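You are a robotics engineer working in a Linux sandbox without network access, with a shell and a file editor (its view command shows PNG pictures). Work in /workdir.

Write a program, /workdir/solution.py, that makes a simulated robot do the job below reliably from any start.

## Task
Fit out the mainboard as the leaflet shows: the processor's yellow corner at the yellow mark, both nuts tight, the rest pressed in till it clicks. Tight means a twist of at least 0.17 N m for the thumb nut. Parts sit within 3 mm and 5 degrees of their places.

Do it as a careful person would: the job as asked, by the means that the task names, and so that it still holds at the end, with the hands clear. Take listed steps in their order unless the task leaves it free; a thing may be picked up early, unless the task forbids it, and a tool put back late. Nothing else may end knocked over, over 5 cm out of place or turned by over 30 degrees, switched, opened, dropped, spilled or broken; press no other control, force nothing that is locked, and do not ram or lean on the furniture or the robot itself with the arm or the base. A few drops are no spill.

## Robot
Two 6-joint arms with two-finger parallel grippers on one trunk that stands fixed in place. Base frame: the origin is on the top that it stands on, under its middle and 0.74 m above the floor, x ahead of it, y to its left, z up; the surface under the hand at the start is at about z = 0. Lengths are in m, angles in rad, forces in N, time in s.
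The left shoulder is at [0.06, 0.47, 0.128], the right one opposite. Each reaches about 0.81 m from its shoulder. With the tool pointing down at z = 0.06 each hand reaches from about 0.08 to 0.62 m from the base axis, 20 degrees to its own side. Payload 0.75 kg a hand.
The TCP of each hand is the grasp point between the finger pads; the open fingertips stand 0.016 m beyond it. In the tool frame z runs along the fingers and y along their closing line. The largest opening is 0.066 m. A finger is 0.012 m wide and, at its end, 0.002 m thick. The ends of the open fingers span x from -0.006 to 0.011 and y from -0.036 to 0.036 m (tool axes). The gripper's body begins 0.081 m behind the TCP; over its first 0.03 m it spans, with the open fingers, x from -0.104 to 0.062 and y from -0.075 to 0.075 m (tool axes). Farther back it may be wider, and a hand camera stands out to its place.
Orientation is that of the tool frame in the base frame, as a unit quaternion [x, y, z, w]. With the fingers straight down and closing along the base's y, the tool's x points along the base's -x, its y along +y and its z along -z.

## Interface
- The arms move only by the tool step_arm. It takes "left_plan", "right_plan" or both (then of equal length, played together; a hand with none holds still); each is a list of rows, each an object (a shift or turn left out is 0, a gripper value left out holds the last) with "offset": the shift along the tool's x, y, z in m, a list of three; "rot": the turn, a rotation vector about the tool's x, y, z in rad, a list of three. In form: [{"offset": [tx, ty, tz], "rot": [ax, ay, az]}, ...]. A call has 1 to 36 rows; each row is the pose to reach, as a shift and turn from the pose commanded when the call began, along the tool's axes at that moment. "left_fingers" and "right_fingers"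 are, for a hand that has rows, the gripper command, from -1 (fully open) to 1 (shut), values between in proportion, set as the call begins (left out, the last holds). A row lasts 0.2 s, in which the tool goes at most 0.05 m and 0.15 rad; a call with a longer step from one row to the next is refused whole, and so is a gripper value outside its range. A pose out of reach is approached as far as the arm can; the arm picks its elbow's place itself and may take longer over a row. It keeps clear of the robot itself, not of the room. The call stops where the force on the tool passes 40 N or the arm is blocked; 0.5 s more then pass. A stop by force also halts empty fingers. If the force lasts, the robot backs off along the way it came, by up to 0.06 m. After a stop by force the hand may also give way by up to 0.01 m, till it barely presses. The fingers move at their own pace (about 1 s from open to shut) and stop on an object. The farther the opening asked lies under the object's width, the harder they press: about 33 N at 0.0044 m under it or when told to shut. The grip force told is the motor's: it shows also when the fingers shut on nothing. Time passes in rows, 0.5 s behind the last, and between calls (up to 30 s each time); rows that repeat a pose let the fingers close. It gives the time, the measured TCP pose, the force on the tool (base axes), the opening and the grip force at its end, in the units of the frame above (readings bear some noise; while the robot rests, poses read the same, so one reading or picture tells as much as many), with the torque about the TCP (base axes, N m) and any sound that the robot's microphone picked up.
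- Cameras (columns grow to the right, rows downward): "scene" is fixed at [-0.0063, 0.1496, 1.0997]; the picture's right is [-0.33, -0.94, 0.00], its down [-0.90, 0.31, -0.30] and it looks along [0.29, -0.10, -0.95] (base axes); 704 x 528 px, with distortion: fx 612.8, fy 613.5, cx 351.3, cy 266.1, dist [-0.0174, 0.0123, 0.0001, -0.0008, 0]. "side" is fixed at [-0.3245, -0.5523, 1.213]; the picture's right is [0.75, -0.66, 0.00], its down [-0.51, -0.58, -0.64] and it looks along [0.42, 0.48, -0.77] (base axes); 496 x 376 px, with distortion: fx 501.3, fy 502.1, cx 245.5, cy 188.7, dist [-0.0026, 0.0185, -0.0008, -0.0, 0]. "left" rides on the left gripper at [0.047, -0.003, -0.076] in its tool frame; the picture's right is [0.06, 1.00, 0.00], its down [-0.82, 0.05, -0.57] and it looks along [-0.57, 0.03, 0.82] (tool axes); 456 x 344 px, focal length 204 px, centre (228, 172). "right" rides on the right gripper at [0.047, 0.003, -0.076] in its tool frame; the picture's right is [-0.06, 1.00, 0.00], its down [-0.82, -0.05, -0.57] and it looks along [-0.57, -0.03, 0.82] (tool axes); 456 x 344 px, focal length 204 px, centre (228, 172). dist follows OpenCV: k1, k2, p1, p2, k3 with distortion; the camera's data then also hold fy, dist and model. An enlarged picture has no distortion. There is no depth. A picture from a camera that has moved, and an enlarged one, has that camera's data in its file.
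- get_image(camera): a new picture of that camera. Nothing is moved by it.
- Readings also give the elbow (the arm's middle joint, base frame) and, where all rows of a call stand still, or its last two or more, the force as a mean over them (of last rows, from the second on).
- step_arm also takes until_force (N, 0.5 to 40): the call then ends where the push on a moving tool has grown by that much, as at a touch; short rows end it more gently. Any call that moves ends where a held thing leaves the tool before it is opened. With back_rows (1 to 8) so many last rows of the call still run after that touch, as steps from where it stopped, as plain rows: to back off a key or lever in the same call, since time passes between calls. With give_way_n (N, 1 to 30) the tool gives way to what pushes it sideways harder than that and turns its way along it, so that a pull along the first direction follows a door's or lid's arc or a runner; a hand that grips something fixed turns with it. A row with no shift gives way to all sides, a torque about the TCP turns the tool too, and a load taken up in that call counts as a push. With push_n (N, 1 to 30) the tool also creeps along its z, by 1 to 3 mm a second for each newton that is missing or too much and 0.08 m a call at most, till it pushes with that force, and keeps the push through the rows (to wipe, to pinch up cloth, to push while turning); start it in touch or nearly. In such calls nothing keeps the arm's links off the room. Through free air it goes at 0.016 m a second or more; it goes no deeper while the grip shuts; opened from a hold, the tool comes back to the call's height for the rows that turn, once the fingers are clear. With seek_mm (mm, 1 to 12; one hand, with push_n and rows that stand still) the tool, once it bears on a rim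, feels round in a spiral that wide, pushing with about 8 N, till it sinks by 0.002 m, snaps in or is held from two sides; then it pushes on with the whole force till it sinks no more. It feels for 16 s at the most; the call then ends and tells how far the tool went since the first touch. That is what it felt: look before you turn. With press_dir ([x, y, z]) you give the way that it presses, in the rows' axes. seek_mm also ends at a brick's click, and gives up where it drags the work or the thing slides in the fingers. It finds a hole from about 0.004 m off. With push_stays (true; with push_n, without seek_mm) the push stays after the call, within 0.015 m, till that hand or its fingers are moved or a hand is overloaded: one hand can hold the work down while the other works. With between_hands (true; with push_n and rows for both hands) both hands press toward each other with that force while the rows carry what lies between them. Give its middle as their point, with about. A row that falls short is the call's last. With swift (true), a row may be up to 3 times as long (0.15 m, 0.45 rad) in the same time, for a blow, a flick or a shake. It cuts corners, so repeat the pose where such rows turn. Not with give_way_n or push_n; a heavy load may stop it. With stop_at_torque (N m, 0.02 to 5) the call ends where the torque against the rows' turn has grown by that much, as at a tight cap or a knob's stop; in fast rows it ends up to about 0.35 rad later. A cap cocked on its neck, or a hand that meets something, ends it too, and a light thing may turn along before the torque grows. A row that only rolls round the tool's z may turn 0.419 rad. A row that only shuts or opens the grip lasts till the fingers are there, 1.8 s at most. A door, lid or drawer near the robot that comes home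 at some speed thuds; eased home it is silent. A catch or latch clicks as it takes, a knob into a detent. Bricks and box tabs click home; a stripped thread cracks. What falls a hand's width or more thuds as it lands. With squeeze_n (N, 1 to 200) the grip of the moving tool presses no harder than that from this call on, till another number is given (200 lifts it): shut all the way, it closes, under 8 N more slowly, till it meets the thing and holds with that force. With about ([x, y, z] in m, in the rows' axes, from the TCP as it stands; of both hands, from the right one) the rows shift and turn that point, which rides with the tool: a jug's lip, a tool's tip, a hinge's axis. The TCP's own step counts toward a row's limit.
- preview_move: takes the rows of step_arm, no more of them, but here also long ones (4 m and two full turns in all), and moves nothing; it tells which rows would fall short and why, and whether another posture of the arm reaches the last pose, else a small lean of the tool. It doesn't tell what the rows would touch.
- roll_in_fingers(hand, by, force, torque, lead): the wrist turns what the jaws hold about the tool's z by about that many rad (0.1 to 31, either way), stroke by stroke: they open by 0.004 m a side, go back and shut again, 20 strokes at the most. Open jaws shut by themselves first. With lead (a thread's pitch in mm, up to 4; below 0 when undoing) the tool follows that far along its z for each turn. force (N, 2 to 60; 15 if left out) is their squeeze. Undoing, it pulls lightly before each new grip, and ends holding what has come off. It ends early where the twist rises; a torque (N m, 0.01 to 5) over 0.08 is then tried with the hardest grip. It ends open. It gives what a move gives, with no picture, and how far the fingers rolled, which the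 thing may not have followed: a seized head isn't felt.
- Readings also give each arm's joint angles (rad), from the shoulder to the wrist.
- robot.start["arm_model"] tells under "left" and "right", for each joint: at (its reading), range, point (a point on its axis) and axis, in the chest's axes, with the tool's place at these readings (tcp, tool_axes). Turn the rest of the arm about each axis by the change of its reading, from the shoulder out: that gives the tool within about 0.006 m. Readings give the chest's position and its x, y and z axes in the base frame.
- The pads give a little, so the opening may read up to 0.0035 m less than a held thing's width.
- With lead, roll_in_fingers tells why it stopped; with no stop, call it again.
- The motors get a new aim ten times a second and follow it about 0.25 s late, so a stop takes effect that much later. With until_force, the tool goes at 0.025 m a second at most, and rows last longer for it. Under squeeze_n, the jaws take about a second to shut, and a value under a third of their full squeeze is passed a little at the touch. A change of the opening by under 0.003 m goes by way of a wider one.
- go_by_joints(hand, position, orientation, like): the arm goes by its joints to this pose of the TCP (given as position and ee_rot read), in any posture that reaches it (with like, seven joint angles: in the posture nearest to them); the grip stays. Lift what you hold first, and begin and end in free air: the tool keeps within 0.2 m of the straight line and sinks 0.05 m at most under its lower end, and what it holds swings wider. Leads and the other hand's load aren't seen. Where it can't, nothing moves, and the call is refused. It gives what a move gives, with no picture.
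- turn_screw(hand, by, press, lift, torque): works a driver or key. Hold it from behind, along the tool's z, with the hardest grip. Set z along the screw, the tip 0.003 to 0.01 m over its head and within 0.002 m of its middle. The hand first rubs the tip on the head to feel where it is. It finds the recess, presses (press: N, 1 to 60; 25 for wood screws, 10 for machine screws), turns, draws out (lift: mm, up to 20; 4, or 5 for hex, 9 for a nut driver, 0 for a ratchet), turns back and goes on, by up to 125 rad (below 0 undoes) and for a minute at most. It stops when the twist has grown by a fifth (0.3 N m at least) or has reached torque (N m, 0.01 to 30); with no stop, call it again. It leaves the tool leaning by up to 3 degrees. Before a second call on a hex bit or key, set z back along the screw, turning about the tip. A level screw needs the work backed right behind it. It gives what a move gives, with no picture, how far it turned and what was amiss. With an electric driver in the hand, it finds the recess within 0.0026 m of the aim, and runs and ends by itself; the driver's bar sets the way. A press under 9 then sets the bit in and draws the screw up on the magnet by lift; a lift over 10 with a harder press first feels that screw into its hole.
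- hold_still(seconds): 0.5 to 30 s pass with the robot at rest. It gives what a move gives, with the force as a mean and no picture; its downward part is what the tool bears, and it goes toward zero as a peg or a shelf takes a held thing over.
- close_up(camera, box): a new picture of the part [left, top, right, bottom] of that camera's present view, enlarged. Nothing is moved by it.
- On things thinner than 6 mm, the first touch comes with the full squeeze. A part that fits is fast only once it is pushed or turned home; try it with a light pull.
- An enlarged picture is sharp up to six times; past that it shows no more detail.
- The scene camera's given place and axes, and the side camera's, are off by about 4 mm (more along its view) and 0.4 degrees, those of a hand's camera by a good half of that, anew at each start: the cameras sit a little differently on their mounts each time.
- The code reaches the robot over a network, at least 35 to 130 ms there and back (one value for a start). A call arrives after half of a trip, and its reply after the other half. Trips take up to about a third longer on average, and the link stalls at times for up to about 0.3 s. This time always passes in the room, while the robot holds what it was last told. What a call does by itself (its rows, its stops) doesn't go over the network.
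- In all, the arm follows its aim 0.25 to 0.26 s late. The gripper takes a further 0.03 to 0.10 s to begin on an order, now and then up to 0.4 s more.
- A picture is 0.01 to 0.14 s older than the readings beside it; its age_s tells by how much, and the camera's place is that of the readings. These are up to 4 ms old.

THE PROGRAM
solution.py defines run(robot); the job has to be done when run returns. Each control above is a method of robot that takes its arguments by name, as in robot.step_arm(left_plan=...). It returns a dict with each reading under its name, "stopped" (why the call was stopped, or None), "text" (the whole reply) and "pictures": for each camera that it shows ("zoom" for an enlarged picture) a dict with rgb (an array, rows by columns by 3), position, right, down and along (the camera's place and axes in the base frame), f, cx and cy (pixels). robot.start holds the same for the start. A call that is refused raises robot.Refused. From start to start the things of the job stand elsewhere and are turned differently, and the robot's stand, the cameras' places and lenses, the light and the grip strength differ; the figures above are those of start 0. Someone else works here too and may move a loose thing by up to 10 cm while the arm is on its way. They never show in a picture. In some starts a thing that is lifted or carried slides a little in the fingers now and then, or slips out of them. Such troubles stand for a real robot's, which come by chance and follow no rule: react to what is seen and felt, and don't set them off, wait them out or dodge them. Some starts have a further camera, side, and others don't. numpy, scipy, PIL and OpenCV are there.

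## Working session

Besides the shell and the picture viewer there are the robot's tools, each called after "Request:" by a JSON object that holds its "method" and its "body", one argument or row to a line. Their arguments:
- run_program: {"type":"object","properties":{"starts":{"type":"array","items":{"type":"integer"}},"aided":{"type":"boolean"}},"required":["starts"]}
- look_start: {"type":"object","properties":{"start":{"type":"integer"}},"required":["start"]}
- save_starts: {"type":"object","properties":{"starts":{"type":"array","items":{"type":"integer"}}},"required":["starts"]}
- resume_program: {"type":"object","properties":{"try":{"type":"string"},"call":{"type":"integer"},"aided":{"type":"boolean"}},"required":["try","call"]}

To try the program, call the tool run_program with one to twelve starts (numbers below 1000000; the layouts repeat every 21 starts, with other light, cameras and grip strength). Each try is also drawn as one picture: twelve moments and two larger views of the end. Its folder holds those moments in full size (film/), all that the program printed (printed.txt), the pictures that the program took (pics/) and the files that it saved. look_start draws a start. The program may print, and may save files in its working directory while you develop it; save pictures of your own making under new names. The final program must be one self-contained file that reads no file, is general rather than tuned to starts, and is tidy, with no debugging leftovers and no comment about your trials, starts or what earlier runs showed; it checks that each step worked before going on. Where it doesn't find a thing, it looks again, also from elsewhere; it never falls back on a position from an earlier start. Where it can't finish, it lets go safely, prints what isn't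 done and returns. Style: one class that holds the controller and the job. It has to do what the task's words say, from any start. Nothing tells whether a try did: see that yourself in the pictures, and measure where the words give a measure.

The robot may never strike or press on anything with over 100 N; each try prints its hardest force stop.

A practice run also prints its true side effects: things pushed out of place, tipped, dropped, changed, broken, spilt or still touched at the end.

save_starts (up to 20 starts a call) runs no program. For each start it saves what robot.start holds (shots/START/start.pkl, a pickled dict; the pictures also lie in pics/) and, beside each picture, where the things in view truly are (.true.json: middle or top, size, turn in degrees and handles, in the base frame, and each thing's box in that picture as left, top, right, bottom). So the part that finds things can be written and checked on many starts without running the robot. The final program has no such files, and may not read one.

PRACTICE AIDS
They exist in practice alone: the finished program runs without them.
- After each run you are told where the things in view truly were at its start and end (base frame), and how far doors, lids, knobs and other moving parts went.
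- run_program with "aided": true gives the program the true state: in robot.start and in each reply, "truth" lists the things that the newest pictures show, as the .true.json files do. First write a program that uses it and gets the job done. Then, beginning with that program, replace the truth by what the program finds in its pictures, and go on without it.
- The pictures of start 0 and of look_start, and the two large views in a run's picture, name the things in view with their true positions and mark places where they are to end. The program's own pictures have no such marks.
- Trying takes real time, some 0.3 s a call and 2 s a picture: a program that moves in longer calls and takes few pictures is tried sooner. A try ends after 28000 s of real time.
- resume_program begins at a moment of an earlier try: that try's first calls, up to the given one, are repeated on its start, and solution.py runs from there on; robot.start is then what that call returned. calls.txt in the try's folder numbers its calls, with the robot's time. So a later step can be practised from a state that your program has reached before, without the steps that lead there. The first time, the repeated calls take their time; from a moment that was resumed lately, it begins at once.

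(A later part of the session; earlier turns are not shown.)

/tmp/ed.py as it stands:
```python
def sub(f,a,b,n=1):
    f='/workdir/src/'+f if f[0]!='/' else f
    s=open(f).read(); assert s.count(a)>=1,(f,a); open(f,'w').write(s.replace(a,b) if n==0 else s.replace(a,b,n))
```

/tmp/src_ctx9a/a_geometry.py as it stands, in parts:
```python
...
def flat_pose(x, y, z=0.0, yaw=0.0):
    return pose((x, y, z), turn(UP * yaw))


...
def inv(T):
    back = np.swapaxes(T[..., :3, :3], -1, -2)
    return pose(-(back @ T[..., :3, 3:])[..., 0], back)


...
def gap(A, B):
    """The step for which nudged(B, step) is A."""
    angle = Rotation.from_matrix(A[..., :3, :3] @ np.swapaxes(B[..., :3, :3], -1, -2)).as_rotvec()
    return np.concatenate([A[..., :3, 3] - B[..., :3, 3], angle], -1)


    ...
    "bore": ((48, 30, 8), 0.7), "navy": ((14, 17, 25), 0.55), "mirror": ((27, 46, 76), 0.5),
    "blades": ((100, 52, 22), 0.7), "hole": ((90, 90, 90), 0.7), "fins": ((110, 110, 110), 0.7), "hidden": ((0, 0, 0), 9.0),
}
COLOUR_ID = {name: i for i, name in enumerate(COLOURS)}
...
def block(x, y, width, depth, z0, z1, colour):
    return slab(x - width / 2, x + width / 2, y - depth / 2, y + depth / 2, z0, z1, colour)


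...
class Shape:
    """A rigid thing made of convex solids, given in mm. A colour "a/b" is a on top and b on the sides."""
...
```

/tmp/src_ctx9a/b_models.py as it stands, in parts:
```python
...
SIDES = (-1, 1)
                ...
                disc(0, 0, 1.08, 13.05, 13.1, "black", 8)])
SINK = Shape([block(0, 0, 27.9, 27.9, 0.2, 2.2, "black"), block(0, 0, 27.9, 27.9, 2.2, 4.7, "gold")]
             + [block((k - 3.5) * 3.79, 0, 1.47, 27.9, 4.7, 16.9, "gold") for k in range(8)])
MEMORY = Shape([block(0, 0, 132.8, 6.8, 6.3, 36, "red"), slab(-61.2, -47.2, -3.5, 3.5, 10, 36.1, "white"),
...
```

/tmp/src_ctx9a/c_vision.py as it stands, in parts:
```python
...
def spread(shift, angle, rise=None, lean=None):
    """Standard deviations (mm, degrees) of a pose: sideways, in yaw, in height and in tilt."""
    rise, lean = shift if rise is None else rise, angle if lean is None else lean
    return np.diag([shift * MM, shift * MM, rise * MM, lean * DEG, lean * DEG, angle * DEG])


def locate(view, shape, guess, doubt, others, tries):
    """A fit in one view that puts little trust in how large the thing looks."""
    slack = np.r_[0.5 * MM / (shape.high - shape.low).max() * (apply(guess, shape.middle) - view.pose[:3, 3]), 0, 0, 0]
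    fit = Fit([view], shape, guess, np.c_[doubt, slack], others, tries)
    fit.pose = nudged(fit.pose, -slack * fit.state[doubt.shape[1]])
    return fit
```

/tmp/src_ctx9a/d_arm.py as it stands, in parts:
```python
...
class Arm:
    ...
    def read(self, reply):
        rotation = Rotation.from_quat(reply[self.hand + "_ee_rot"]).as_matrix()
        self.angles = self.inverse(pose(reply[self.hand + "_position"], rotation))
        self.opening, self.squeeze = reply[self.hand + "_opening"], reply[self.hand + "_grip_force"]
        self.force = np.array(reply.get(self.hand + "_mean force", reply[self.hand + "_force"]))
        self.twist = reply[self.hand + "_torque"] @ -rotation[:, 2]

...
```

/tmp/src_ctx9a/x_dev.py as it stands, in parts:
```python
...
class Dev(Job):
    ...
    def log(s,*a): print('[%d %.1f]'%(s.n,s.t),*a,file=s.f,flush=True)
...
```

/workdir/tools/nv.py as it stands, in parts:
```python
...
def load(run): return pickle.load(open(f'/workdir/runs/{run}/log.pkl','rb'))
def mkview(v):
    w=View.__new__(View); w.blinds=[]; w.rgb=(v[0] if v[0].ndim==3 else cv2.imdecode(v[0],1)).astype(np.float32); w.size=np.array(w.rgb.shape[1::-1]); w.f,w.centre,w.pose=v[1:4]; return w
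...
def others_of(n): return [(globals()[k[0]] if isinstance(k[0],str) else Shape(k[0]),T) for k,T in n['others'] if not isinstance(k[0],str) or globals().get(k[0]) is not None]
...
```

```bash
cd /workdir; cat > tools/sec.sh <<'EOF'
# sec.sh run from to [n] : log section between two '=====' marks, compact
awk "/===== $2/,/===== $3/" /workdir/runs/$1/log.txt | sed 's/^\[\([0-9]*\) [0-9.]*\]/\1/; s/ count [0-9]*//; s/\([0-9]\.[0-9][0-9]\)[0-9]*/\1/g; s/  */ /g; s/\[ /[/g; s/ \]/]/g; s/reply step_arm//; s/the commanded pose is now the measured one//g' | cut -c1-${5:-150} | head -${4:-40}
EOF
bash tools/sec.sh 037_start4 "heat sink 0" "heat sink 2"; bash tools/sec.sh 037_start27 "heat sink 0" "heat sink 1"; bash tools/sec.sh 037_start2 "heat sink 0" "boot"; cat src/c_vision.py
```

```text
685 ===== heat sink 0
687 fit 128 inspect heat sink score 0.62
687 merits [0.43 0.44 0.58 0.52] [-1.9 -0.44 -0.01 -0.01 0.01 90.52]
689 fit 129 heat sink score 0.65
691 fit 130 heat sink score 0.68
692 at grasp [-0.32 -0.09 -0.86 -0.2 0.2 0.22] [1.5 -1. 2.]
693 gripped 0.02 33.1 width 0.02
697 fit 131 held heat sink score 0.37
697 firm 0.37 loose 0.37 wild 0.37 [-0.32 -0.11 0.71 -0.1 -0.09 -0.12]
697 fit 132 board score 0.56
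703 fit 133 held heat sink score 0.25
703 firm 0.25 loose 0.25 wild 0.25 [0.01 0.01 0.03 0.07 0.04 0.17]
703 TROUBLE it is no longer in the fingers
709 ===== heat sink 1
711 fit 134 inspect heat sink score 0.29
711 merits [0.25 0.23 0.13 0.09] [2.53 1.1 -0. 0. -0.01 -0.71]
713 fit 135 heat sink score 0.62
715 fit 136 heat sink score 0.70
718 at grasp [0.32 -0.47 1.99 -0.13 -0.29 0.06] [3. -0.2 -2.4]
719 gripped 0.02 33.6 width 0.02
723 fit 137 held heat sink score 0.39
723 firm 0.39 loose 0.38 wild 0.38 [-0.23 0.34 0.11 0.03 0.08 -0.16]
723 fit 138 board score 0.55
729 fit 139 held heat sink score 0.24
729 firm 0.24 loose 0.24 wild 0.24 [-0.1 0.04 0.27 0.04 0.07 0.19]
729 TROUBLE it is no longer in the fingers
735 ===== heat sink 2
620 ===== heat sink 0
622 fit 122 inspect heat sink score 0.67
622 merits [0.61 0.35 0.6 0.52] [-2.59 -2.2 -0.01 -0.01 -0.01 -0.4]
624 fit 123 heat sink score 0.46
626 fit 124 heat sink score 0.45
627 at grasp [-0.31 0.24 0.17 0.2 0.26 0.1] [0.6 -0.1 2.4]
628 gripped 0.02 26.3 width 0.02
632 fit 125 held heat sink score 0.27
632 firm 0.29 loose 0.27 wild 0.26 [-0.44 0.07 1.21 0.13 -1.1 -0.91]
632 fit 126 board score 0.49
638 fit 127 held heat sink score 0.18
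638 firm 0.18 loose 0.17 wild 0.16 [-0.21 -0.14 -0.38 -0.09 -0.01 0.74]
638 TROUBLE it is no longer in the fingers
644 ===== heat sink 1
953 ===== heat sink 0
955 fit 167 inspect heat sink score 0.34
955 merits [0.16 0.09 0.28 0.28] [1.51 2.64 0.04 -0. -0. 94.23]
957 fit 168 heat sink score 0.57
959 fit 169 heat sink score 0.63
962 at grasp [-0.14 -1.99 -0.08 -0.19 -0.15 -0.32] [0.6 0.4 0.5]
963 gripped 0.02 32.9 width 0.02
968 fit 170 held heat sink score 0.31
968 firm 0.22 loose 0.31 wild 0.38 [-3.76 0.12 -0.87 -0.24 -1.59 0.05]
968 fit 171 board score 0.60
974 fit 172 held heat sink score 0.22
974 firm 0.14 loose 0.22 wild 0.22 [4.04 0.04 0.54 -0.04 1.39 -0.1]
974 TROUBLE it is no longer in the fingers
981 ===== heat sink 1
983 fit 173 inspect heat sink score 0.57
983 merits [0.51 0.45 0.36 0.31] [-0.06 4.02 -0.03 -0. 0. -0.37]
985 fit 174 heat sink score 0.53
987 fit 175 heat sink score 0.56
988 at grasp [-0.02 0.33 -0.11 0.13 -0.06 -0.14] [-0.4 0.1 2.4]
989 gripped 0.02 32.6 width 0.02
993 fit 176 held heat sink score 0.29
993 firm 0.29 loose 0.29 wild 0.29 [0.06 -1.34 0.28 0.11 -0.05 -0.39]
993 fit 177 board score 0.45
999 fit 178 held heat sink score 0.28
999 firm 0.28 loose 0.28 wild 0.28 [-0.02 0.02 -0.06 -0.08 -0.1 0.05]
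999 fit 179 board score 0.49
1003 touch [-0.84 -0.33 2.07 -0.49 0.15 -0.34] [0.3 -1.5 5.3]
1004 bear 5 [-0.78 -0.28 1.7 0.09 -0.1 0.03] [-1.8 -0.3 10.4]
1005 bear 11 [-1.06 -0.17 1.6 -0.16 0.15 -0.2] [0.8 -4.1 14.9]
1006 bear 17 [-1.09 -0.25 1. 0.02 -0.03 0.27] [-1.4 0.5 18.7]
1013 fit 180 board score 0.67
1013 fit 181 seated heat sink score 0.30
1013 SEATED heat sink 0.30 [0.73 -0.14 1.7 0.05 -0.12 -0.47]
1015 fit 182 board score 0.44
1021  None | heard: snap
1021 thumbs 5.5 [1.91 0.58 1.53 -0.18 0.27 -0.19] [-3.54 3.53 7.56]
1026 fit 183 board score 0.73
1026 fit 184 seated heat sink score 0.28
1026 SEATED heat sink 0.28 [0.26 -0.04 0.64 -0.14 -0.24 -0.62]
1026 ===== boot stick 0


# ---------------------------------------------------------------- pictures

def tone(rgb):
    """Chroma and log brightness of white-balanced colours."""
    lifted = rgb + 7.0
    total = lifted.sum(-1)
    return lifted / total[..., None] - 1 / 3, np.log(total / 3)


CHROMA, BRIGHTNESS = tone(np.array([c for c, _ in COLOURS.values()], float))
STRAY = np.array([s for _, s in COLOURS.values()])


def chroma_misfit(chroma, colour):
    """Squared, scaled distance of a chroma from that of a colour, which may be paler or deeper."""
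    wanted = CHROMA[colour]
    size = np.sum(wanted * wanted, -1)
    depth = np.clip(np.sum(chroma * wanted, -1) / (size + 1e-9), 0.55, 1.5)
    return np.sum((chroma - depth[..., None] * wanted) ** 2, -1) / (0.035 ** 2 + 0.03 * size)


def tint_of(rgb):
    """The colour cast of a picture, from its bright, nearly grey pixels."""
    pixels = rgb.reshape(-1, 3)[::7] + 1.0
    total = pixels.sum(1)
    grey = (total > np.percentile(total, 60)) & (pixels.max(1) < 250)
    grey &= abs(pixels / total[:, None] - 1 / 3).max(1) < 0.07
    tint = np.median(pixels[grey], 0) if grey.any() else np.ones(3)
    return tint / tint.mean()


class View:
    """A picture with its camera. The camera's z looks ahead, its x to the right and its y down.

    `blinds` are the parts of the robot that stand in the picture, as (shape, pose) pairs.
    """

    def __init__(self, picture, tint=(1, 1, 1), blinds=()):
        self.blinds = list(blinds)
        self.rgb = picture["rgb"].astype(np.float32) / np.float32(tint)
        self.size = np.array(self.rgb.shape[1::-1])
        self.f, self.centre = picture["f"], np.array([picture["cx"], picture["cy"]])
        axes = np.array([picture["right"], picture["down"], picture["along"]]).T
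        self.pose = pose(picture["position"], Rotation.from_matrix(axes).as_matrix())

    def project(self, points):
        local = apply(inv(self.pose), points)
        return self.centre + self.f * local[..., :2] / np.maximum(local[..., 2:], 1e-4)

    def rays(self, pixels):
        flat = (np.asarray(pixels) - self.centre) / self.f
        return np.concatenate([flat, np.ones_like(flat[..., :1])], -1) @ self.pose[:3, :3].T

    def on_level(self, pixels, z):
        rays = self.rays(pixels)
        return self.pose[:3, 3] + rays * (z - self.pose[2, 3]) / np.minimum(rays[..., 2:], -1e-6)

    def holds(self, pixels, margin=0):
        return np.all((pixels >= margin) & (pixels <= self.size - margin), -1)

    def hidden(self, pixels, things=()):
        """Which of the pixels lie outside the picture, or show the robot or one of these (shape, pose) pairs."""
        mask = np.zeros(self.size[::-1], np.uint8)
        for shape, T in [*things, *self.blinds]:
            for low, high, _, _ in shape.solids:
                corners = np.clip(self.project(apply(T, np.vstack([low, high]) * MM)), -30000, 30000)
                cv2.fillConvexPoly(mask, cv2.convexHull(corners.astype(np.int32)), 1)
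        at = np.clip(pixels, 0, self.size - 1).astype(int)
        return (mask[at[..., 1], at[..., 0]] > 0) | ~self.holds(pixels)

    def sample(self, pixels):
        at = (pixels - 0.5).astype(np.float32)
        return cv2.remap(self.rgb, at[..., 0], at[..., 1], cv2.INTER_LINEAR, borderMode=cv2.BORDER_REPLICATE)


class Outline:
    """Points on the edges of a thing that a view should show, with the colours on both sides."""

    def __init__(self, view, shape, T, others=(), spacing=5.0):
        eye = view.pose[:3, 3]
        facing = shape.planes[:, :3] @ apply(inv(T), eye) > shape.planes[:, 3]
        front = facing[shape.edges[:, 2]].astype(int) + facing[shape.edges[:, 3]]
        edges = shape.edges[(front == 1) | ((front == 2) & (shape.edges[:, 4] == 0))]
        ends = apply(T, shape.corners)[edges[:, :2]]
        depth = np.maximum(apply(inv(view.pose), ends)[..., 2].min(1), 0.03)
        length = np.minimum(norm(np.diff(view.project(ends), axis=1)[:, 0]),
                            view.f * norm(ends[:, 1] - ends[:, 0]) / depth)
        count = np.floor(length / spacing + np.arange(len(edges)) * 0.618 % 1).astype(int)
        edge = np.repeat(np.arange(len(edges)), count)
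        share = (np.arange(len(edge)) - np.repeat(np.cumsum(count) - count, count) + 0.5) / count[edge]
        along = (ends[:, 1] - ends[:, 0])[edge]
        points = ends[edge, 0] + along * share[:, None]
        pixels = view.project(points)
        keep = view.holds(pixels, 4)
        edge, share, along, points, pixels = (a[keep] for a in (edge, share, along, points, pixels))
        tangent = view.project(points + along * 1e-3) - pixels
        across = tangent[:, ::-1] * (1, -1) / (norm(tangent)[:, None] + 1e-12)
        rays = np.vstack([points - eye, view.rays(pixels - 1.3 * across), view.rays(pixels + 1.3 * across)])
        far, colour, normal, _ = (a.reshape(3, len(points), *a.shape[1:])
                                  for a in cast([(shape, T), *others, *view.blinds], eye, rays))
        crease = colour[1] == colour[2]
        keep = ((far[0] > 1 - 0.3 * MM / norm(points - eye)) & (colour[1:] != HIDDEN).all(0)
                & ~(crease & (np.sum(normal[1] * normal[2], 1) > 0.7)))
        a, b = (shape.planes[edges[edge[keep], k], :3] @ T[:3, :3].T for k in (2, 3))
        self.view, self.outward = view, (a + b) / (1 + np.sum(a * b, 1, keepdims=True))
        self.ends, self.share = edges[edge[keep], :2], share[keep]
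        self.points, self.pixels, self.across = points[keep], pixels[keep], across[keep]
        self.sides = colour[1:, keep]
        contrast = (norm(CHROMA[self.sides[0]] - CHROMA[self.sides[1]]) / 0.1
                    + abs(BRIGHTNESS[self.sides[0]] - BRIGHTNESS[self.sides[1]]))
        self.weight = np.clip(contrast, 0.25, 1)

    def search(self, reach, most=4):
        """The best colour steps across each point: their offsets in pixels and how well they suit."""
        steps = np.arange(-reach - 3, reach + 4)
        line = self.pixels[:, None] + steps[:, None] * self.across[:, None]
        tangent = self.across[:, None, ::-1] * (1, -1)
        rgb = sum(self.view.sample(line + k * tangent) for k in (-2, -1, 0, 1, 2)) / 5
        slope = norm(rgb[:, 2:] - rgb[:, :-2])
        before, here, after = slope[:, 1:-3], slope[:, 2:-2], slope[:, 3:-1]
        chroma, bright = tone(rgb)
        a, b = self.sides[:, :, None]
        hue = (np.exp(-0.5 * chroma_misfit(chroma[:, 1:-5], a)) + 0.1) * \
              (np.exp(-0.5 * chroma_misfit(chroma[:, 5:-1], b)) + 0.1) / 1.21
        step = bright[:, 5:-1] - bright[:, 1:-5] - BRIGHTNESS[b] + BRIGHTNESS[a]
        shade = np.exp(-0.5 * step ** 2 / (STRAY[a] ** 2 + STRAY[b] ** 2))
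        faint = 8 + 0.12 * rgb[:, 3:-3].mean(2)
        merit = hue * shade * here ** 2 / (here ** 2 + faint ** 2) * ((here > before) & (here >= after))
        offset = steps[3:-3] + 0.5 * (before - after) / np.minimum(before - 2 * here + after, -1e-6)
        best = np.argsort(-merit, 1)[:, :most]
        merit = np.take_along_axis(merit, best, 1)
        return np.where(merit > 0, np.take_along_axis(offset, best, 1), 0), merit

    def slopes(self):
        """Pixels across the edge for each metre that a point moves."""
        local = apply(inv(self.view.pose), self.points)
        inner = np.c_[self.across, -np.sum(self.across * local[:, :2], 1) / local[:, 2]]
        return (self.view.f / local[:, 2:] * inner) @ self.view.pose[:3, :3].T


class Fit:
    """The pose of a thing that best explains its edges in some views, near a guess.

    spread holds, as columns, the steps of one standard deviation that the guess may be off by.
    Two more unknowns let all solids be a little larger or smaller, and bright areas bleed into dark ones.
    score is the share of the expected edges that were found; covariance tells what is left unsure.
    """

    SWELL, BLEED = 0.2 * MM, 0.3

    def __init__(self, views, shape, guess, spread, others=(), tries=400):
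        self.pose, self.score, self.count, self.covariance = guess, 0.0, 0, spread @ spread.T
        random = np.random.RandomState(0)
        spread = np.c_[spread, np.zeros((6, 2))]
        self.state = state = np.zeros(spread.shape[1])
        for stage in range(4):
            wide = stage < 2 and tries > 0
            slopes, offsets, merits, weights = [], [], [], []
            for view in views:
                outline = Outline(view, shape, self.pose, others, 8.0 if wide else 4.0)
                if not len(outline.points):
                    continue
                across = outline.slopes()
                slope = np.c_[across, np.cross(outline.points - self.pose[:3, 3], across)] @ spread
                slope[:, -2] = self.SWELL * np.sum(across * outline.outward, 1)
                slope[:, -1] = self.BLEED * np.clip(np.subtract(*BRIGHTNESS[outline.sides]), -1, 1)
                reach = int(np.clip(2.5 * np.percentile(norm(slope), 80) / (1 + 2 * stage), 5, 45)) if wide else 4
                offset, merit = outline.search(reach, 6 if wide else 2)
                slopes.append(slope), offsets.append(offset), merits.append(merit), weights.append(outline.weight)
            if sum(map(len, slopes)) < 8:
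                self.score = 0.0
                return
            self.slope, self.offset, self.merit, self.weight = map(np.concatenate, (slopes, offsets, merits, weights))
            self.offset += (self.slope[:, :-2] @ state[:-2])[:, None]
            self.trust = min(0.35, 60 / self.weight.sum())
            starts, blurs = state[None], (1.2, 0.8, 0.6, 0.6)
            if wide:
                blur = float(np.clip(np.percentile(norm(self.slope), 80) / (3 + 6 * stage), 1.5, 6))
                starts = state + np.vstack([0 * state, random.randn(tries, len(state)) / (1 + 2 * stage)])
                starts = starts[np.r_[0, np.argsort(-self.likelihood(starts, blur))[:14]]]
                blurs = np.geomspace(blur, 1.0, 8)
            for blur in blurs:
                starts, firmness = self.improve(starts, blur)
            best = np.argmax(self.likelihood(starts, blur))
            state = starts[best]
            self.pose = nudged(guess, spread @ state)
        self.covariance = spread @ np.linalg.inv(firmness[best]) @ spread.T
        self.count = self.weight.sum()
        self.score = np.minimum(2 * self.pulls(state[None], 0.9)[1].max(2)[0], 1) @ self.weight / self.count
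        self.state = state

    def pulls(self, states, blur):
        miss = self.offset - (states @ self.slope.T)[:, :, None]
        return miss, self.merit * np.exp(-0.5 * (miss / blur) ** 2)

    def likelihood(self, states, blur):
        found = np.log(0.08 + self.pulls(states, blur)[1].sum(2)) @ self.weight
        return self.trust * found - 0.5 * np.sum(states ** 2, 1)

    def improve(self, states, blur):
        miss, pull = self.pulls(states, blur)
        pull = pull / (0.08 + pull.sum(2, keepdims=True)) * (self.weight * self.trust / blur ** 2)[:, None]
        firmness = np.eye(states.shape[1]) + (self.slope.T * pull.sum(2)[:, None]) @ self.slope
        force = np.sum(pull * miss, 2) @ self.slope - states
        return states + np.linalg.solve(firmness, force[..., None])[..., 0], firmness


def spread(shift, angle, rise=None, lean=None):
    """Standard deviations (mm, degrees) of a pose: sideways, in yaw, in height and in tilt."""
    rise, lean = shift if rise is None else rise, angle if lean is None else lean
    return np.diag([shift * MM, shift * MM, rise * MM, lean * DEG, lean * DEG, angle * DEG])


def locate(view, shape, guess, doubt, others, tries):
    """A fit in one view that puts little trust in how large the thing looks."""
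    slack = np.r_[0.5 * MM / (shape.high - shape.low).max() * (apply(guess, shape.middle) - view.pose[:3, 3]), 0, 0, 0]
    fit = Fit([view], shape, guess, np.c_[doubt, slack], others, tries)
    fit.pose = nudged(fit.pose, -slack * fit.state[doubt.shape[1]])
    return fit
```

```bash
cd /workdir; C=3 W=520 python3 tools/nv.py 037_start4 130 131 133 037_start27 124 127 037_start2 172; cp /tmp/a.png /tmp/b.png; RAW=1 C=3 W=520 python3 tools/nv.py 037_start4 130 131 133 037_start27 124 127 037_start2 172;  python3 - <<'EOF'
import cv2,numpy as np
cv2.imwrite('/tmp/c.png',np.vstack([cv2.imread('/tmp/b.png'),cv2.imread('/tmp/a.png')]))
EOF
```

```text
(no output)
```

View /tmp/c.png

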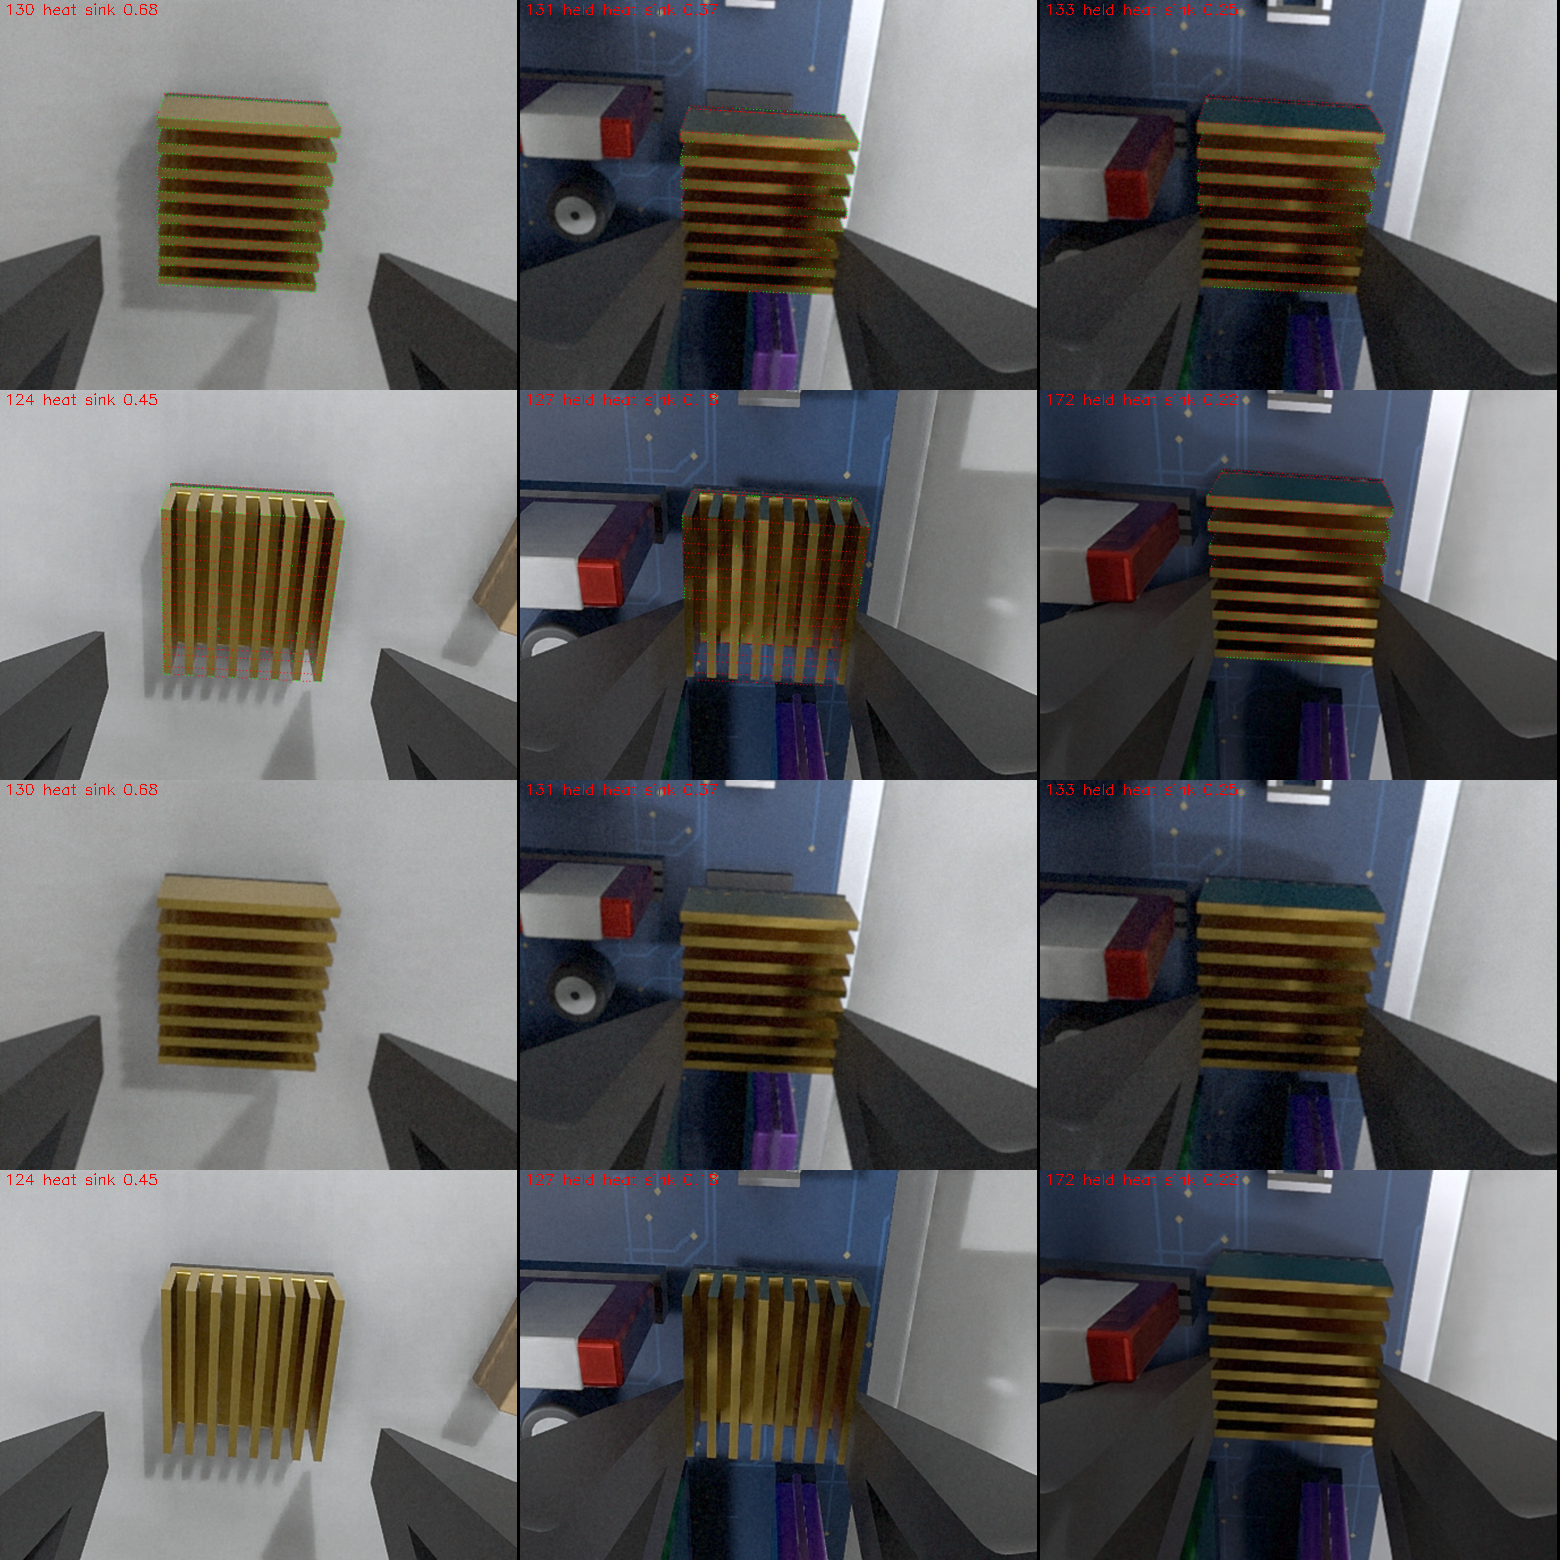

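```bash
cd /workdir; cat tools/lib.py | head -40; cat src/c_whole.py
```

```text
import glob, pickle, sys, time
open('/tmp/_all.py','w').write(''.join(open(f).read() for f in sorted(glob.glob('/workdir/src/[a-w]_*.py')))); exec(compile(open('/tmp/_all.py').read(),'/tmp/_all.py','exec'))
np.set_printoptions(precision=2,suppress=True,linewidth=200)
def draw(view,items,others=(),k=2,gamma=0.7):
    im=cv2.resize((255*(np.clip(view.rgb,0,255)/255.)**gamma).astype(np.uint8),None,fx=k,fy=k,interpolation=cv2.INTER_CUBIC)
    for n,(shape,T) in enumerate(items):
        o=Outline(view,shape,T,list(others)+[x for j,x in enumerate(items) if j!=n],3.0)
        if not len(o.points): continue
        off,mer=o.search(3,2); good=(mer*(abs(off)<1.0)).max(1)>0.25
        for p,g in zip(o.pixels,good):
            cv2.circle(im,tuple(np.round((p*k-0.5)*4).astype(int)),2,(0,255,0) if g else (255,0,0),-1,cv2.LINE_8,2)
    return im
def save(ims,cols,out='/tmp/a.png',w=None,labels=None):
    w=w or ims[0].shape[1]; h=w*3//4; o=[]
    for i,im in enumerate(ims):
        s=min(w/im.shape[1],h/im.shape[0]); im=cv2.resize(im,None,fx=s,fy=s,interpolation=cv2.INTER_AREA) if abs(s-1)>.02 else im
        c=np.zeros((h,w,3),np.uint8); c[:im.shape[0],:im.shape[1]]=im[:h,:w,::-1]
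        cv2.putText(c,str(labels[i] if labels else i),(4,14),0,.5,(0,0,255),1); o.append(c)
    while len(o)%cols: o.append(o[0]*0)
    cv2.imwrite(out,np.vstack([np.hstack(o[i:i+cols]) for i in range(0,len(o),cols)]))


def hue_match(view, shape, T, others):
    """How well the picture has the shape's hues where the shape should show; each hue counts by the root of its area."""
    corners = np.clip(view.project(apply(T, shape.corners)), 0, view.size)
    pixels = np.stack(np.meshgrid(*np.linspace(corners.min(0), corners.max(0), 40).T), -1)
    _, colour, _, number = cast([(shape, T), *others, *view.blinds], view.pose[:3, 3], view.rays(pixels.reshape(-1, 2)))
    chroma, colour = tone(view.sample(pixels).reshape(-1, 3)[number == 0])[0], colour[number == 0]
    counts = np.bincount(colour, minlength=len(COLOURS))
    weight = (0.25 + np.minimum(norm(CHROMA) / 0.1, 1))[colour] / np.sqrt(counts[colour])
    return weight @ np.exp(-0.25 * chroma_misfit(chroma, colour)) / (weight.sum() + 1e-9)


class Chart:
    """The table as one camera shows it, drawn from above, with how well each cell suits each colour.

    The first view is the camera's whole picture, and the others are enlarged parts of it.
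    """

    AREA, LEVEL, CELL = np.array([(0.0, -0.3), (0.68, 0.6)]), 12 * MM, 2 * MM

    def __init__(self, views):
        self.views, self.eye = views, views[0].pose[:3, 3]
        points = self.grid(self.CELL / 2)
        pixels = views[0].project(points)
        whole, seen = views[0].sample(pixels), ~views[0].hidden(pixels)
        rgb, best = whole.copy(), np.zeros(seen.shape)
        for view in views[1:]:
            pixels = view.project(points)
            margin = np.minimum(pixels, view.size - pixels).min(-1)
            if (margin > best).any():
                tile = view.sample(pixels)[margin > best]
                rgb[margin > best] = tile * np.median((whole[margin > best] + 1) / (tile + 1))
                best = np.maximum(best, margin)
        pixels = rgb[seen][::5]
        rgb *= 200 / np.median(pixels[pixels.sum(1) > np.median(pixels.sum(1))], 0)
        chroma, bright = tone(rgb)
        busy = cv2.GaussianBlur(abs(bright - cv2.GaussianBlur(bright, None, 2)), None, 2)
        plain = np.exp(-0.5 * chroma_misfit(chroma, TABLE) - (busy / 0.05) ** 2) * (bright > np.log(90))
        coarse = functools.partial(cv2.resize, dsize=None, fx=0.5, fy=0.5, interpolation=cv2.INTER_AREA)
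        self.suits = [coarse(np.float32(np.exp(-0.5 * (chroma_misfit(chroma, c) + ((bright - BRIGHTNESS[c]) / STRAY[c]) ** 2))
                                        * (1 - plain) * seen)) for c in range(HIDDEN)]
        self.suits[FINS] *= coarse(np.minimum(busy / 0.15, 1))
        self.covered = coarse(np.float32((1 - plain) * seen))
        self.points = self.grid(self.CELL)
        strips = cv2.morphologyEx(np.uint8(self.covered > 0.5), cv2.MORPH_OPEN, np.ones((101, 1)))
        self.beyond = (cv2.dilate(strips, np.ones((21, 7))) > 0) & (self.points[..., 1] > 0.5)
        self.middle = self.points[coarse(np.float32(seen)) > 0].mean(0)

    @classmethod
    def grid(cls, step):
        axes = [np.arange(low + step / 2, high, step) for low, high in cls.AREA.T]
        return np.stack(np.meshgrid(*axes, cls.LEVEL, indexing="ij"), -1)[:, :, 0]

    def view_of(self, shape, T):
        """The enlarged view that shows a thing best."""
        corners = apply(T, shape.corners)
        return max(self.views[1:] or self.views,
                   key=lambda view: np.minimum(view.project(corners), view.size - view.project(corners)).min())

    def hidden_by(self, things):
        """The cells that are out of sight or show one of these (shape, pose) pairs."""
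        return self.views[0].hidden(self.views[0].project(self.points), things)

    def clutter(self, things):
        """For each cell, how far it is to the nearest thing on the table that is none of these (shape, pose) pairs."""
        known = cv2.dilate(np.uint8(self.hidden_by(things) | self.beyond), np.ones((9, 9)))
        rest = cv2.morphologyEx(np.uint8(self.covered > 0.5) & (1 - known), cv2.MORPH_OPEN, np.ones((4, 4)))
        return cv2.distanceTransform(1 - rest, cv2.DIST_L2, 5) * self.CELL

    def candidates(self, shape, poses, count, barred):
        """The places that look most like the shape in one of these poses about the origin, each as (likeness, pose)."""
        likeness = []
        for T in poses:
            T = shifted(T, self.middle * (1, 1, 0))
            corners = self.views[0].on_level(self.views[0].project(apply(T, shape.corners)), self.LEVEL)
            half = int(abs(corners - self.middle).max() / self.CELL) + 4
            cells = np.stack(np.meshgrid(*[np.arange(-half, half + 1)] * 2, 0, indexing="ij"), -1) * self.CELL
            _, colour, _, number = cast([(shape, T)], self.eye, cells.reshape(-1, 3) + self.middle - self.eye)
            colour, inside = colour.reshape(cells.shape[:2]), number.reshape(cells.shape[:2]) == 0
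            ring = (cv2.dilate(np.uint8(inside), np.ones((7, 7))) > cv2.dilate(np.uint8(inside), np.ones((3, 3))))
            areas = np.bincount(colour[inside], minlength=len(COLOURS))
            weight = areas ** 1.5 / (areas + 0.05 * areas.sum()) * (0.5 + np.minimum(norm(CHROMA) / 0.1, 1))
            likeness.append(sum(cv2.filter2D(self.suits[c], -1, weight[c] / weight.sum()
                                             * ((colour == c) / areas[c] - 0.6 * ring / ring.sum()))
                                for c in np.flatnonzero(weight > 0.03 * weight.sum())))
        best, which, found = np.where(barred | self.beyond, -1, np.max(likeness, 0)), np.argmax(likeness, 0), []
        for _ in range(count):
            cell = np.unravel_index(best.argmax(), best.shape)
            found.append((best[cell], shifted(poses[which[cell]], self.points[cell] * (1, 1, 0))))
            best[norm(self.points - self.points[cell]) < 0.35 * norm(shape.high - shape.low)] = -1
        return found

    def leaflets(self):
        """The poses of the leaflets that stand at the far side of the table."""
        view = self.views[0]
        bright = cv2.GaussianBlur(view.rgb.min(2), None, 2)
        places = np.array([(-88 + 0.454 * w, u, 0.891 * w) for u, w in PRINTED + BLANK]) * MM
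        feet = np.stack(np.meshgrid(np.arange(0.45, 0.8, 0.005), np.arange(-0.6, 0.5, 0.005), 0), -1).reshape(-1, 3)
        yaws, scores = np.arange(-20, 21, 2) * DEG, []
        for yaw in yaws:
            pixels = view.project(feet[:, None] + places @ turn(UP * yaw).T)
            at = np.float32(pixels - 0.5)
            values, inside = cv2.remap(bright, at[..., 0], at[..., 1], cv2.INTER_LINEAR), ~view.hidden(pixels)
            paper = np.sum(values * inside * (np.arange(len(places)) >= len(PRINTED)), 1, keepdims=True) \
                / (inside[:, len(PRINTED):].sum(1, keepdims=True) + 1e-9) + 1
            printed, blank = np.split(values / paper, [len(PRINTED)], 1)
            marks = np.c_[np.clip((0.9 - printed) / 0.3, -1, 1), np.clip(1 - abs(blank - 1) / 0.15, -1, 1)]
            scores.append(np.minimum(*(part.mean(1) for part in np.split(marks * inside, [len(PRINTED)], 1))))
        scores, found = np.array(scores), []
        while scores.max() > 0.42 and len(found) < 2:
            near = abs(feet[:, 1] - feet[scores.max(0).argmax(), 1])
            weight = np.maximum(scores - scores.max() + 0.12, 0) * (near < 0.03)
            found.append(flat_pose(*weight.sum(0) @ feet / weight.sum(), weight.sum(1) @ yaws / weight.sum()))
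            scores[:, near < 0.42] = 0
        return found
```

```bash
cd /workdir; cat > /tmp/rs.py <<'EOF'
import sys; sys.argv=sys.argv[:1]
exec(open('/workdir/tools/nv.py').read().split("if __name__")[0])
def sink(outer,side,floor):
    return Shape([block(0, 0, 27.9, 27.9, 0.2, 2.2, "black"), block(0, 0, 27.9, 27.9, 2.2, 4.7, floor+"/"+outer)]
             + [block((k - 3.5) * 3.79, 0, 1.47, 27.9, 4.7, 16.9, "gold/"+side) for k in range(8)]
             + ([block(a*14.0,0,0.05,27.9,4.7,16.88,outer) for a in SIDES] if outer!=side else []))
shapes={'old':SINK,'a':sink('gold','groove','groove'),'b':sink('groove','groove','groove')}
for run in ('037_start0','037_start4','037_start27','037_start2'):
    N=load(run)['notes']; k=0
    for i,n in enumerate(N):
        if 'sink' in n['what']:
            k+=1
            if k>9 and 'seated' not in n['what']: continue
            v=mkview(n['views'][-1]); o=others_of(n); out=[]
            for name,sh in shapes.items():
                f=[locate(v,sh,n['pose']@flat_pose(0,0,0,a),spread(3,3,1,1),o,1000) for a in(0,np.pi/2)]
                b=max(f,key=lambda f:f.score)
                out.append('%s %.2f %.2f %s'%(name,f[0].score,f[1].score,np.round(gap(b.pose,n['pose'])[:3]*1e3,1)))
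            print(run[4:],i,n['what'][:7],' | '.join(out))
EOF
python3 - <<'EOF'
exec(open('/tmp/ed.py').read())
sub('a_geometry.py','''"fins": ((110, 110, 110), 0.7), "hidden": ((0, 0, 0), 9.0),''','''"fins": ((110, 110, 110), 0.7),
    "groove": ((68, 47, 13), 0.7), "hidden": ((0, 0, 0), 9.0),''')
EOF
OMP_NUM_THREADS=1 python3 /tmp/rs.py | sed 's/  */ /g'
```

```text
start0 135 inspect old 0.61 0.45 [ 0. -0. 0.2] | a 0.60 0.32 [0.1 0.2 0.2] | b 0.60 0.26 [0.1 0.2 0.2]
start0 136 heat si old 0.76 0.43 [-0.1 -0. 0.2] | a 0.84 0.26 [-0.1 -0.1 0.2] | b 0.86 0.24 [-0.1 -0.1 0.2]
start0 137 heat si old 0.73 0.47 [-0.1 0. 0.2] | a 0.81 0.26 [-0. -0. 0.2] | b 0.82 0.22 [-0.1 0. 0.2]
start0 138 held he old 0.48 0.25 [-0. 0. 0.] | a 0.55 0.18 [-0. -0. 0.2] | b 0.57 0.15 [-0.1 -0. 0.2]
start0 140 held he old 0.41 0.21 [-0. 0. -0.] | a 0.54 0.16 [-0. 0. 0.2] | b 0.55 0.13 [-0.1 0. 0.2]
start0 143 seated old 0.28 0.19 [-0. 0. 0.] | a 0.42 0.15 [-0. 0. 0.] | b 0.42 0.12 [ 0. 0. -0.]
start0 162 seated old 0.29 0.14 [-0. 0. 0.] | a 0.42 0.18 [-0. 0. 0.] | b 0.41 0.10 [-0. 0. 0.]
start4 128 inspect old 0.60 0.47 [-0.1 -0. -0.1] | a 0.80 0.27 [-0.1 -0.1 -0. ] | b 0.74 0.20 [-0.1 -0.1 -0. ]
start4 129 heat si old 0.64 0.34 [-0. 0.1 -0.2] | a 0.76 0.26 [ 0.1 0.1 -0.1] | b 0.72 0.21 [ 0. 0.1 -0.1]
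start4 130 heat si old 0.66 0.35 [ 0. 0.1 -0.2] | a 0.77 0.29 [ 0.1 0.1 -0.1] | b 0.72 0.24 [ 0. 0.1 -0.1]
start4 131 held he old 0.36 0.24 [-0. 0. -0.] | a 0.48 0.19 [-0. -0. 0.] | b 0.47 0.15 [-0. -0. -0.]
start4 133 held he old 0.23 0.10 [ 0. -0. -0.] | a 0.44 0.12 [ 0. -0. 0.] | b 0.41 0.09 [ 0. -0. 0.]
start4 134 inspect old 0.35 0.17 [ 0.2 0.1 -0. ] | a 0.54 0.14 [ 1.7 0.1 -0.2] | b 0.62 0.10 [-2.1 0.2 -0.1]
start4 135 heat si old 0.63 0.32 [ 0. 0. -0.3] | a 0.80 0.26 [ 0.1 0. -0.2] | b 0.75 0.20 [ 0.1 0. -0.2]
start4 136 heat si old 0.69 0.35 [ 0.1 0. -0.4] | a 0.86 0.29 [ 0.1 0. -0.4] | b 0.82 0.22 [ 0.1 0. -0.4]
start4 137 held he old 0.36 0.22 [-0. 0.1 -0.3] | a 0.49 0.19 [-0. 0.1 -0.3] | b 0.47 0.14 [-0.1 0.1 -0.3]
start27 122 inspect old 0.67 0.63 [ 0.1 -0. -0. ] | a 0.44 0.69 [ 0.3 -0.3 -0.1] | b 0.33 0.65 [ 0.3 -0.4 -0.2]
start27 123 heat si old 0.46 0.74 [-0. 0.1 -0.1] | a 0.30 0.82 [ 0. 0. -0.] | b 0.26 0.82 [ 0. 0. -0.1]
start27 124 heat si old 0.45 0.75 [-0. 0.1 -0.1] | a 0.27 0.82 [ 0.1 0. -0.1] | b 0.22 0.82 [ 0. 0. -0.1]
start27 125 held he old 0.26 0.47 [-0.1 0.4 0.1] | a 0.16 0.61 [-0.2 0.3 0.1] | b 0.15 0.62 [-0.2 0.4 0.1]
start27 127 held he old 0.20 0.43 [-0. 0. 0.1] | a 0.12 0.57 [-0.1 0. 0.1] | b 0.11 0.58 [-0.1 0. 0.1]
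start27 128 inspect old 0.56 0.49 [-0.1 -0.1 0. ] | a 0.73 0.30 [-0.1 -0.1 0.1] | b 0.64 0.20 [-0.1 -0.1 0. ]
start27 129 heat si old 0.51 0.32 [ 0. -0. -0.] | a 0.52 0.25 [-0. -0. -0.] | b 0.47 0.22 [ 0. -0. -0.]
start27 130 heat si old 0.57 0.34 [ 0. -0. -0.1] | a 0.61 0.29 [-0. -0.1 -0. ] | b 0.56 0.24 [-0. -0.1 -0.1]
start27 131 held he old 0.44 0.23 [ 0. -0. 0.] | a 0.47 0.20 [ 0. -0. 0.] | b 0.43 0.17 [ 0. -0. -0.]
start2 167 inspect old 0.34 0.14 [0.1 0.1 0.3] | a 0.45 0.11 [-0. -2.9 0.1] | b 0.51 0.09 [ 0.1 -3. 0.1]
start2 168 heat si old 0.55 0.31 [-0. 0. 0.1] | a 0.59 0.24 [-0. -0. 0.2] | b 0.54 0.20 [-0. -0. 0.1]
start2 169 heat si old 0.61 0.32 [-0. 0.1 0.2] | a 0.63 0.24 [-0. 0. 0.2] | b 0.57 0.19 [-0. 0. 0.2]
start2 170 held he old 0.31 0.22 [-0.1 0. -0. ] | a 0.31 0.16 [ 0.2 -4.1 -0.2] | b 0.31 0.14 [ 0. 0. -0.2]
start2 172 held he old 0.21 0.09 [-0. -0.1 0.1] | a 0.34 0.10 [-0. -0.1 0.1] | b 0.30 0.07 [ 0. -0.1 0.1]
start2 173 inspect old 0.56 0.41 [ 0. 0. -0.1] | a 0.67 0.31 [ 0. 0.2 -0. ] | b 0.65 0.26 [0. 0.3 0. ]
start2 174 heat si old 0.54 0.31 [ 0.1 0. -0.1] | a 0.60 0.28 [ 0. -0. -0.1] | b 0.53 0.22 [ 0. -0. -0.1]
start2 175 heat si old 0.57 0.34 [ 0. -0. -0.1] | a 0.63 0.29 [ 0. -0. -0.1] | b 0.56 0.21 [ 0. 0. -0.1]
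start2 176 held he old 0.26 0.11 [ 0. -0.1 -0.1] | a 0.45 0.12 [ 0. -0.1 0. ] | b 0.40 0.09 [ 0. -0.1 0. ]
start2 181 seated old 0.28 0.14 [-0. 0. 0.] | a 0.43 0.16 [-0. 0. 0.1] | b 0.39 0.10 [0. 0. 0.]
start2 184 seated old 0.27 0.21 [-0. 0. 0.] | a 0.43 0.18 [-0. 0. 0.] | b 0.38 0.10 [-0. 0. 0.]
start2 203 seated old 0.30 0.19 [-0. -0. -0.] | a 0.38 0.20 [-0.1 -0. 0. ] | b 0.36 0.20 [-0. -0. -0.]
```

```bash
cd /workdir; python3 - <<'EOF'
exec(open('/tmp/ed.py').read())
sub('b_models.py','''SINK = Shape([block(0, 0, 27.9, 27.9, 0.2, 2.2, "black"), block(0, 0, 27.9, 27.9, 2.2, 4.7, "gold")]
             + [block((k - 3.5) * 3.79, 0, 1.47, 27.9, 4.7, 16.9, "gold") for k in range(8)])''','''SINK = Shape([block(0, 0, 27.9, 27.9, 0.2, 2.2, "black"), block(0, 0, 27.9, 27.9, 2.2, 4.7, "groove/gold")]
             + [block((k - 3.5) * 3.79, 0, 1.47, 27.9, 4.7, 16.9, "gold/groove") for k in range(8)]
             + [block(14 * a, 0, 0.05, 27.9, 4.7, 16.88, "gold") for a in SIDES])''')
EOF
bash tools/sec.sh 037_start0 "sound card 0" "sound card 4" 70; cat /tmp/tr.py; python3 /tmp/tr.py 037_start0 "sound card" 590 740 | head -30
```

```text
594 ===== sound card 0
596 fit 111 inspect sound card score 0.86
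596 merits [0.82 0.76 0.59 0.53 0.3 0.25 0.16 0.11] [0.25 -1.08 -1.31 -0.44 0.82 0.65]
599 fit 112 sound card score 0.79
601 fit 113 sound card score 0.77
604 at grasp [-2.12 3.65 -16.63 -0.02 -0.13 -0.19] [-6.2 -16.1 30.4]
605 gripped 0.0 25.7 width 0.05
605 TROUBLE the fingers did not get hold of it
607 ===== sound card 1
611 fit 114 inspect sound card score 0.68
611 merits [0.62 0.55 0.46 0.4 0.22 0.16 0.09 0.08] [0.51 7.43 -1.22 2.54 -0.9 -4.65]
615 fit 115 sound card score 0.73
617 fit 116 sound card score 0.72
620 at grasp [3.14 4.76 -13.76 0.8 -0.64 -0.07] [-7.6 -14.9 33.2]
621  stopped in row 1 (right hand): the force on the tool passed its limit at 48 N (the readings are from after the stop);  | stopped in row 1 (right 
621 gripped 0.04 0.1 width 0.05
624 fit 117 held sound card score 0.03
624 firm 0.03 loose 0.03 wild 0.06 [-0.18 1.52 -0.13 -0.08 0. 0.26]
624 TROUBLE it is no longer in the fingers
634 ===== sound card 2
636 fit 118 inspect sound card score 0.01
636 merits [0. -0.02 0. -0.02 0. -0.02 0. -0.02] [-53.17 -1.95 -0.33 0.27 -0.82 178.22]
638 fit 119 inspect sound card score 0.00
638 merits [0. -0.02 0. -0.02 0. -0.02 0. -0.02] [0.23 0.13 0.16 0.21 0.05 -0.89]
649 spot 39 0.48 0.42 [296.1 185.81] -88.29
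649 spot 6 0.78 0.68 [340.41 -32.22] -104.79
649 identify False sound card 0.52 (array([346., 59., 8.]), array([-0.1, -1. , 0.1]))
651 fit 120 inspect sound card score 0.81
651 merits [0.78 0.71 0.52 0.47 0.29 0.25 0.16 0.11] [-1.99 -0.08 2.99 0.24 0.38 0.18]
655 fit 121 sound card score 0.61
657 fit 122 sound card score 0.50
660 at grasp [-2.75 -0.13 -11.18 -0.63 0.29 0.08] [-2.7 -10.4 4.8]
661 gripped 0.0 23.0 width 0.05
661 TROUBLE the fingers did not get hold of it
663 ===== sound card 3
667 fit 123 inspect sound card score 0.74
667 merits [0.69 0.62 0.45 0.39 0.23 0.18 0.13 0.08] [0.17 -2.72 -2.96 6.33 -4.14 0.58]
670 fit 124 sound card score 0.79
672 fit 125 sound card score 0.76
675 at grasp [-0.45 3.75 -16.84 0.11 -0.14 0.2] [-8.4 -17.1 25.8]
676 gripped 0.0 22.9 width 0.05
676 TROUBLE the fingers did not get hold of it
678 ===== sound card 4
import pickle,sys,numpy as np
run=sys.argv[1]; L=pickle.load(open(f'/workdir/runs/{run}/log.pkl','rb'))
lo,hi=(int(sys.argv[3]),int(sys.argv[4])) if len(sys.argv)>3 else (0,9999)
for name in L['truth']:
    if sys.argv[2] in name:
        last={}
        out=[]
        for n,t in L['truth'][name]:
            if not lo<=n<=hi: continue
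            key=(tuple(np.round(np.array(t['centre'])*1e3,1)),t['yaw'],t['tilt'])
            if key not in last: out.append('%d:%s'%(n,' '.join('%g'%v for v in (*key[0],key[1],key[2]))))
            last[key]=1
        print(name,' | '.join(out)[:1800])
sound card 590:336 49 10 -9 79 | 605:340 55 11 -15 76 | 606:341 56 11 -13 76 | 607:340 56 11 -14 76 | 616:341 56 11 -14 79 | 619:341 56 11 -13 78 | 621:341 56 11 -13 79 | 622:342 57 11 -12 86 | 661:343 50 11 -13 78 | 662:344 54 11 -13 77 | 663:343 52 11 -12 78 | 676:346 56 11 -13 76 | 677:346 57 11 -12 76 | 678:346 56 11 -12 76 | 687:346 57 11 -13 75 | 688:347 57 11 -13 75 | 690:348 57 11 -11 89 | 691:348 57 11 -12 90 | 730:349 57 11 -9 89 | 731:350 61 11 -7 85 | 732:346 59 11 -4 77
```

```bash
cd /workdir; C=3 W=520 python3 tools/nv.py 037_start0 111 112 113 116 122 125; python3 - <<'EOF'
exec(open('/workdir/tools/nv.py').read().split("if __name__")[0])
N=load('037_start0')['notes']
for i in (112,113,116,122,125):
    n=N[i]; print(i,n['pose'][:3,3]*1e3,n['pose'][2,:3],'tool in part',(inv(n['pose'])@n['tool'])[:3,3]*1e3,(inv(n['pose'])@n['tool'])[:3,2],'toolz',n['tool'][:3,2],n['opening'])
EOF
```

```text
112 [335.85  24.83   5.67] [-0.03 -0.98  0.19] tool in part [-33.05 -48.69  18.53] [-0.03  1.   -0.01] toolz [-0.03  0.19 -0.98] 0.066
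113 [335.84  24.93   5.3 ] [-0.02 -0.98  0.19] tool in part [-28.7  -29.89  23.83] [-0.01  1.   -0.01] toolz [ 0.    0.19 -0.98] 0.066
116 [338.73  32.23   6.4 ] [-0.05 -0.98  0.2 ] tool in part [-34.81 -28.17  17.32] [0.01 1.   0.02] toolz [ 0.02  0.22 -0.98] 0.0556
122 [339.46  29.87   8.38] [-0.09 -0.99  0.08] tool in part [-35.67 -37.04  26.01] [ 0.11  0.99 -0.  ] toolz [ 0.03  0.07 -1.  ] 0.066
125 [341.77  28.04   5.31] [-0.02 -0.98  0.22] tool in part [-30.63 -31.95  24.97] [-0.    1.   -0.01] toolz [ 0.02  0.21 -0.98] 0.066
```

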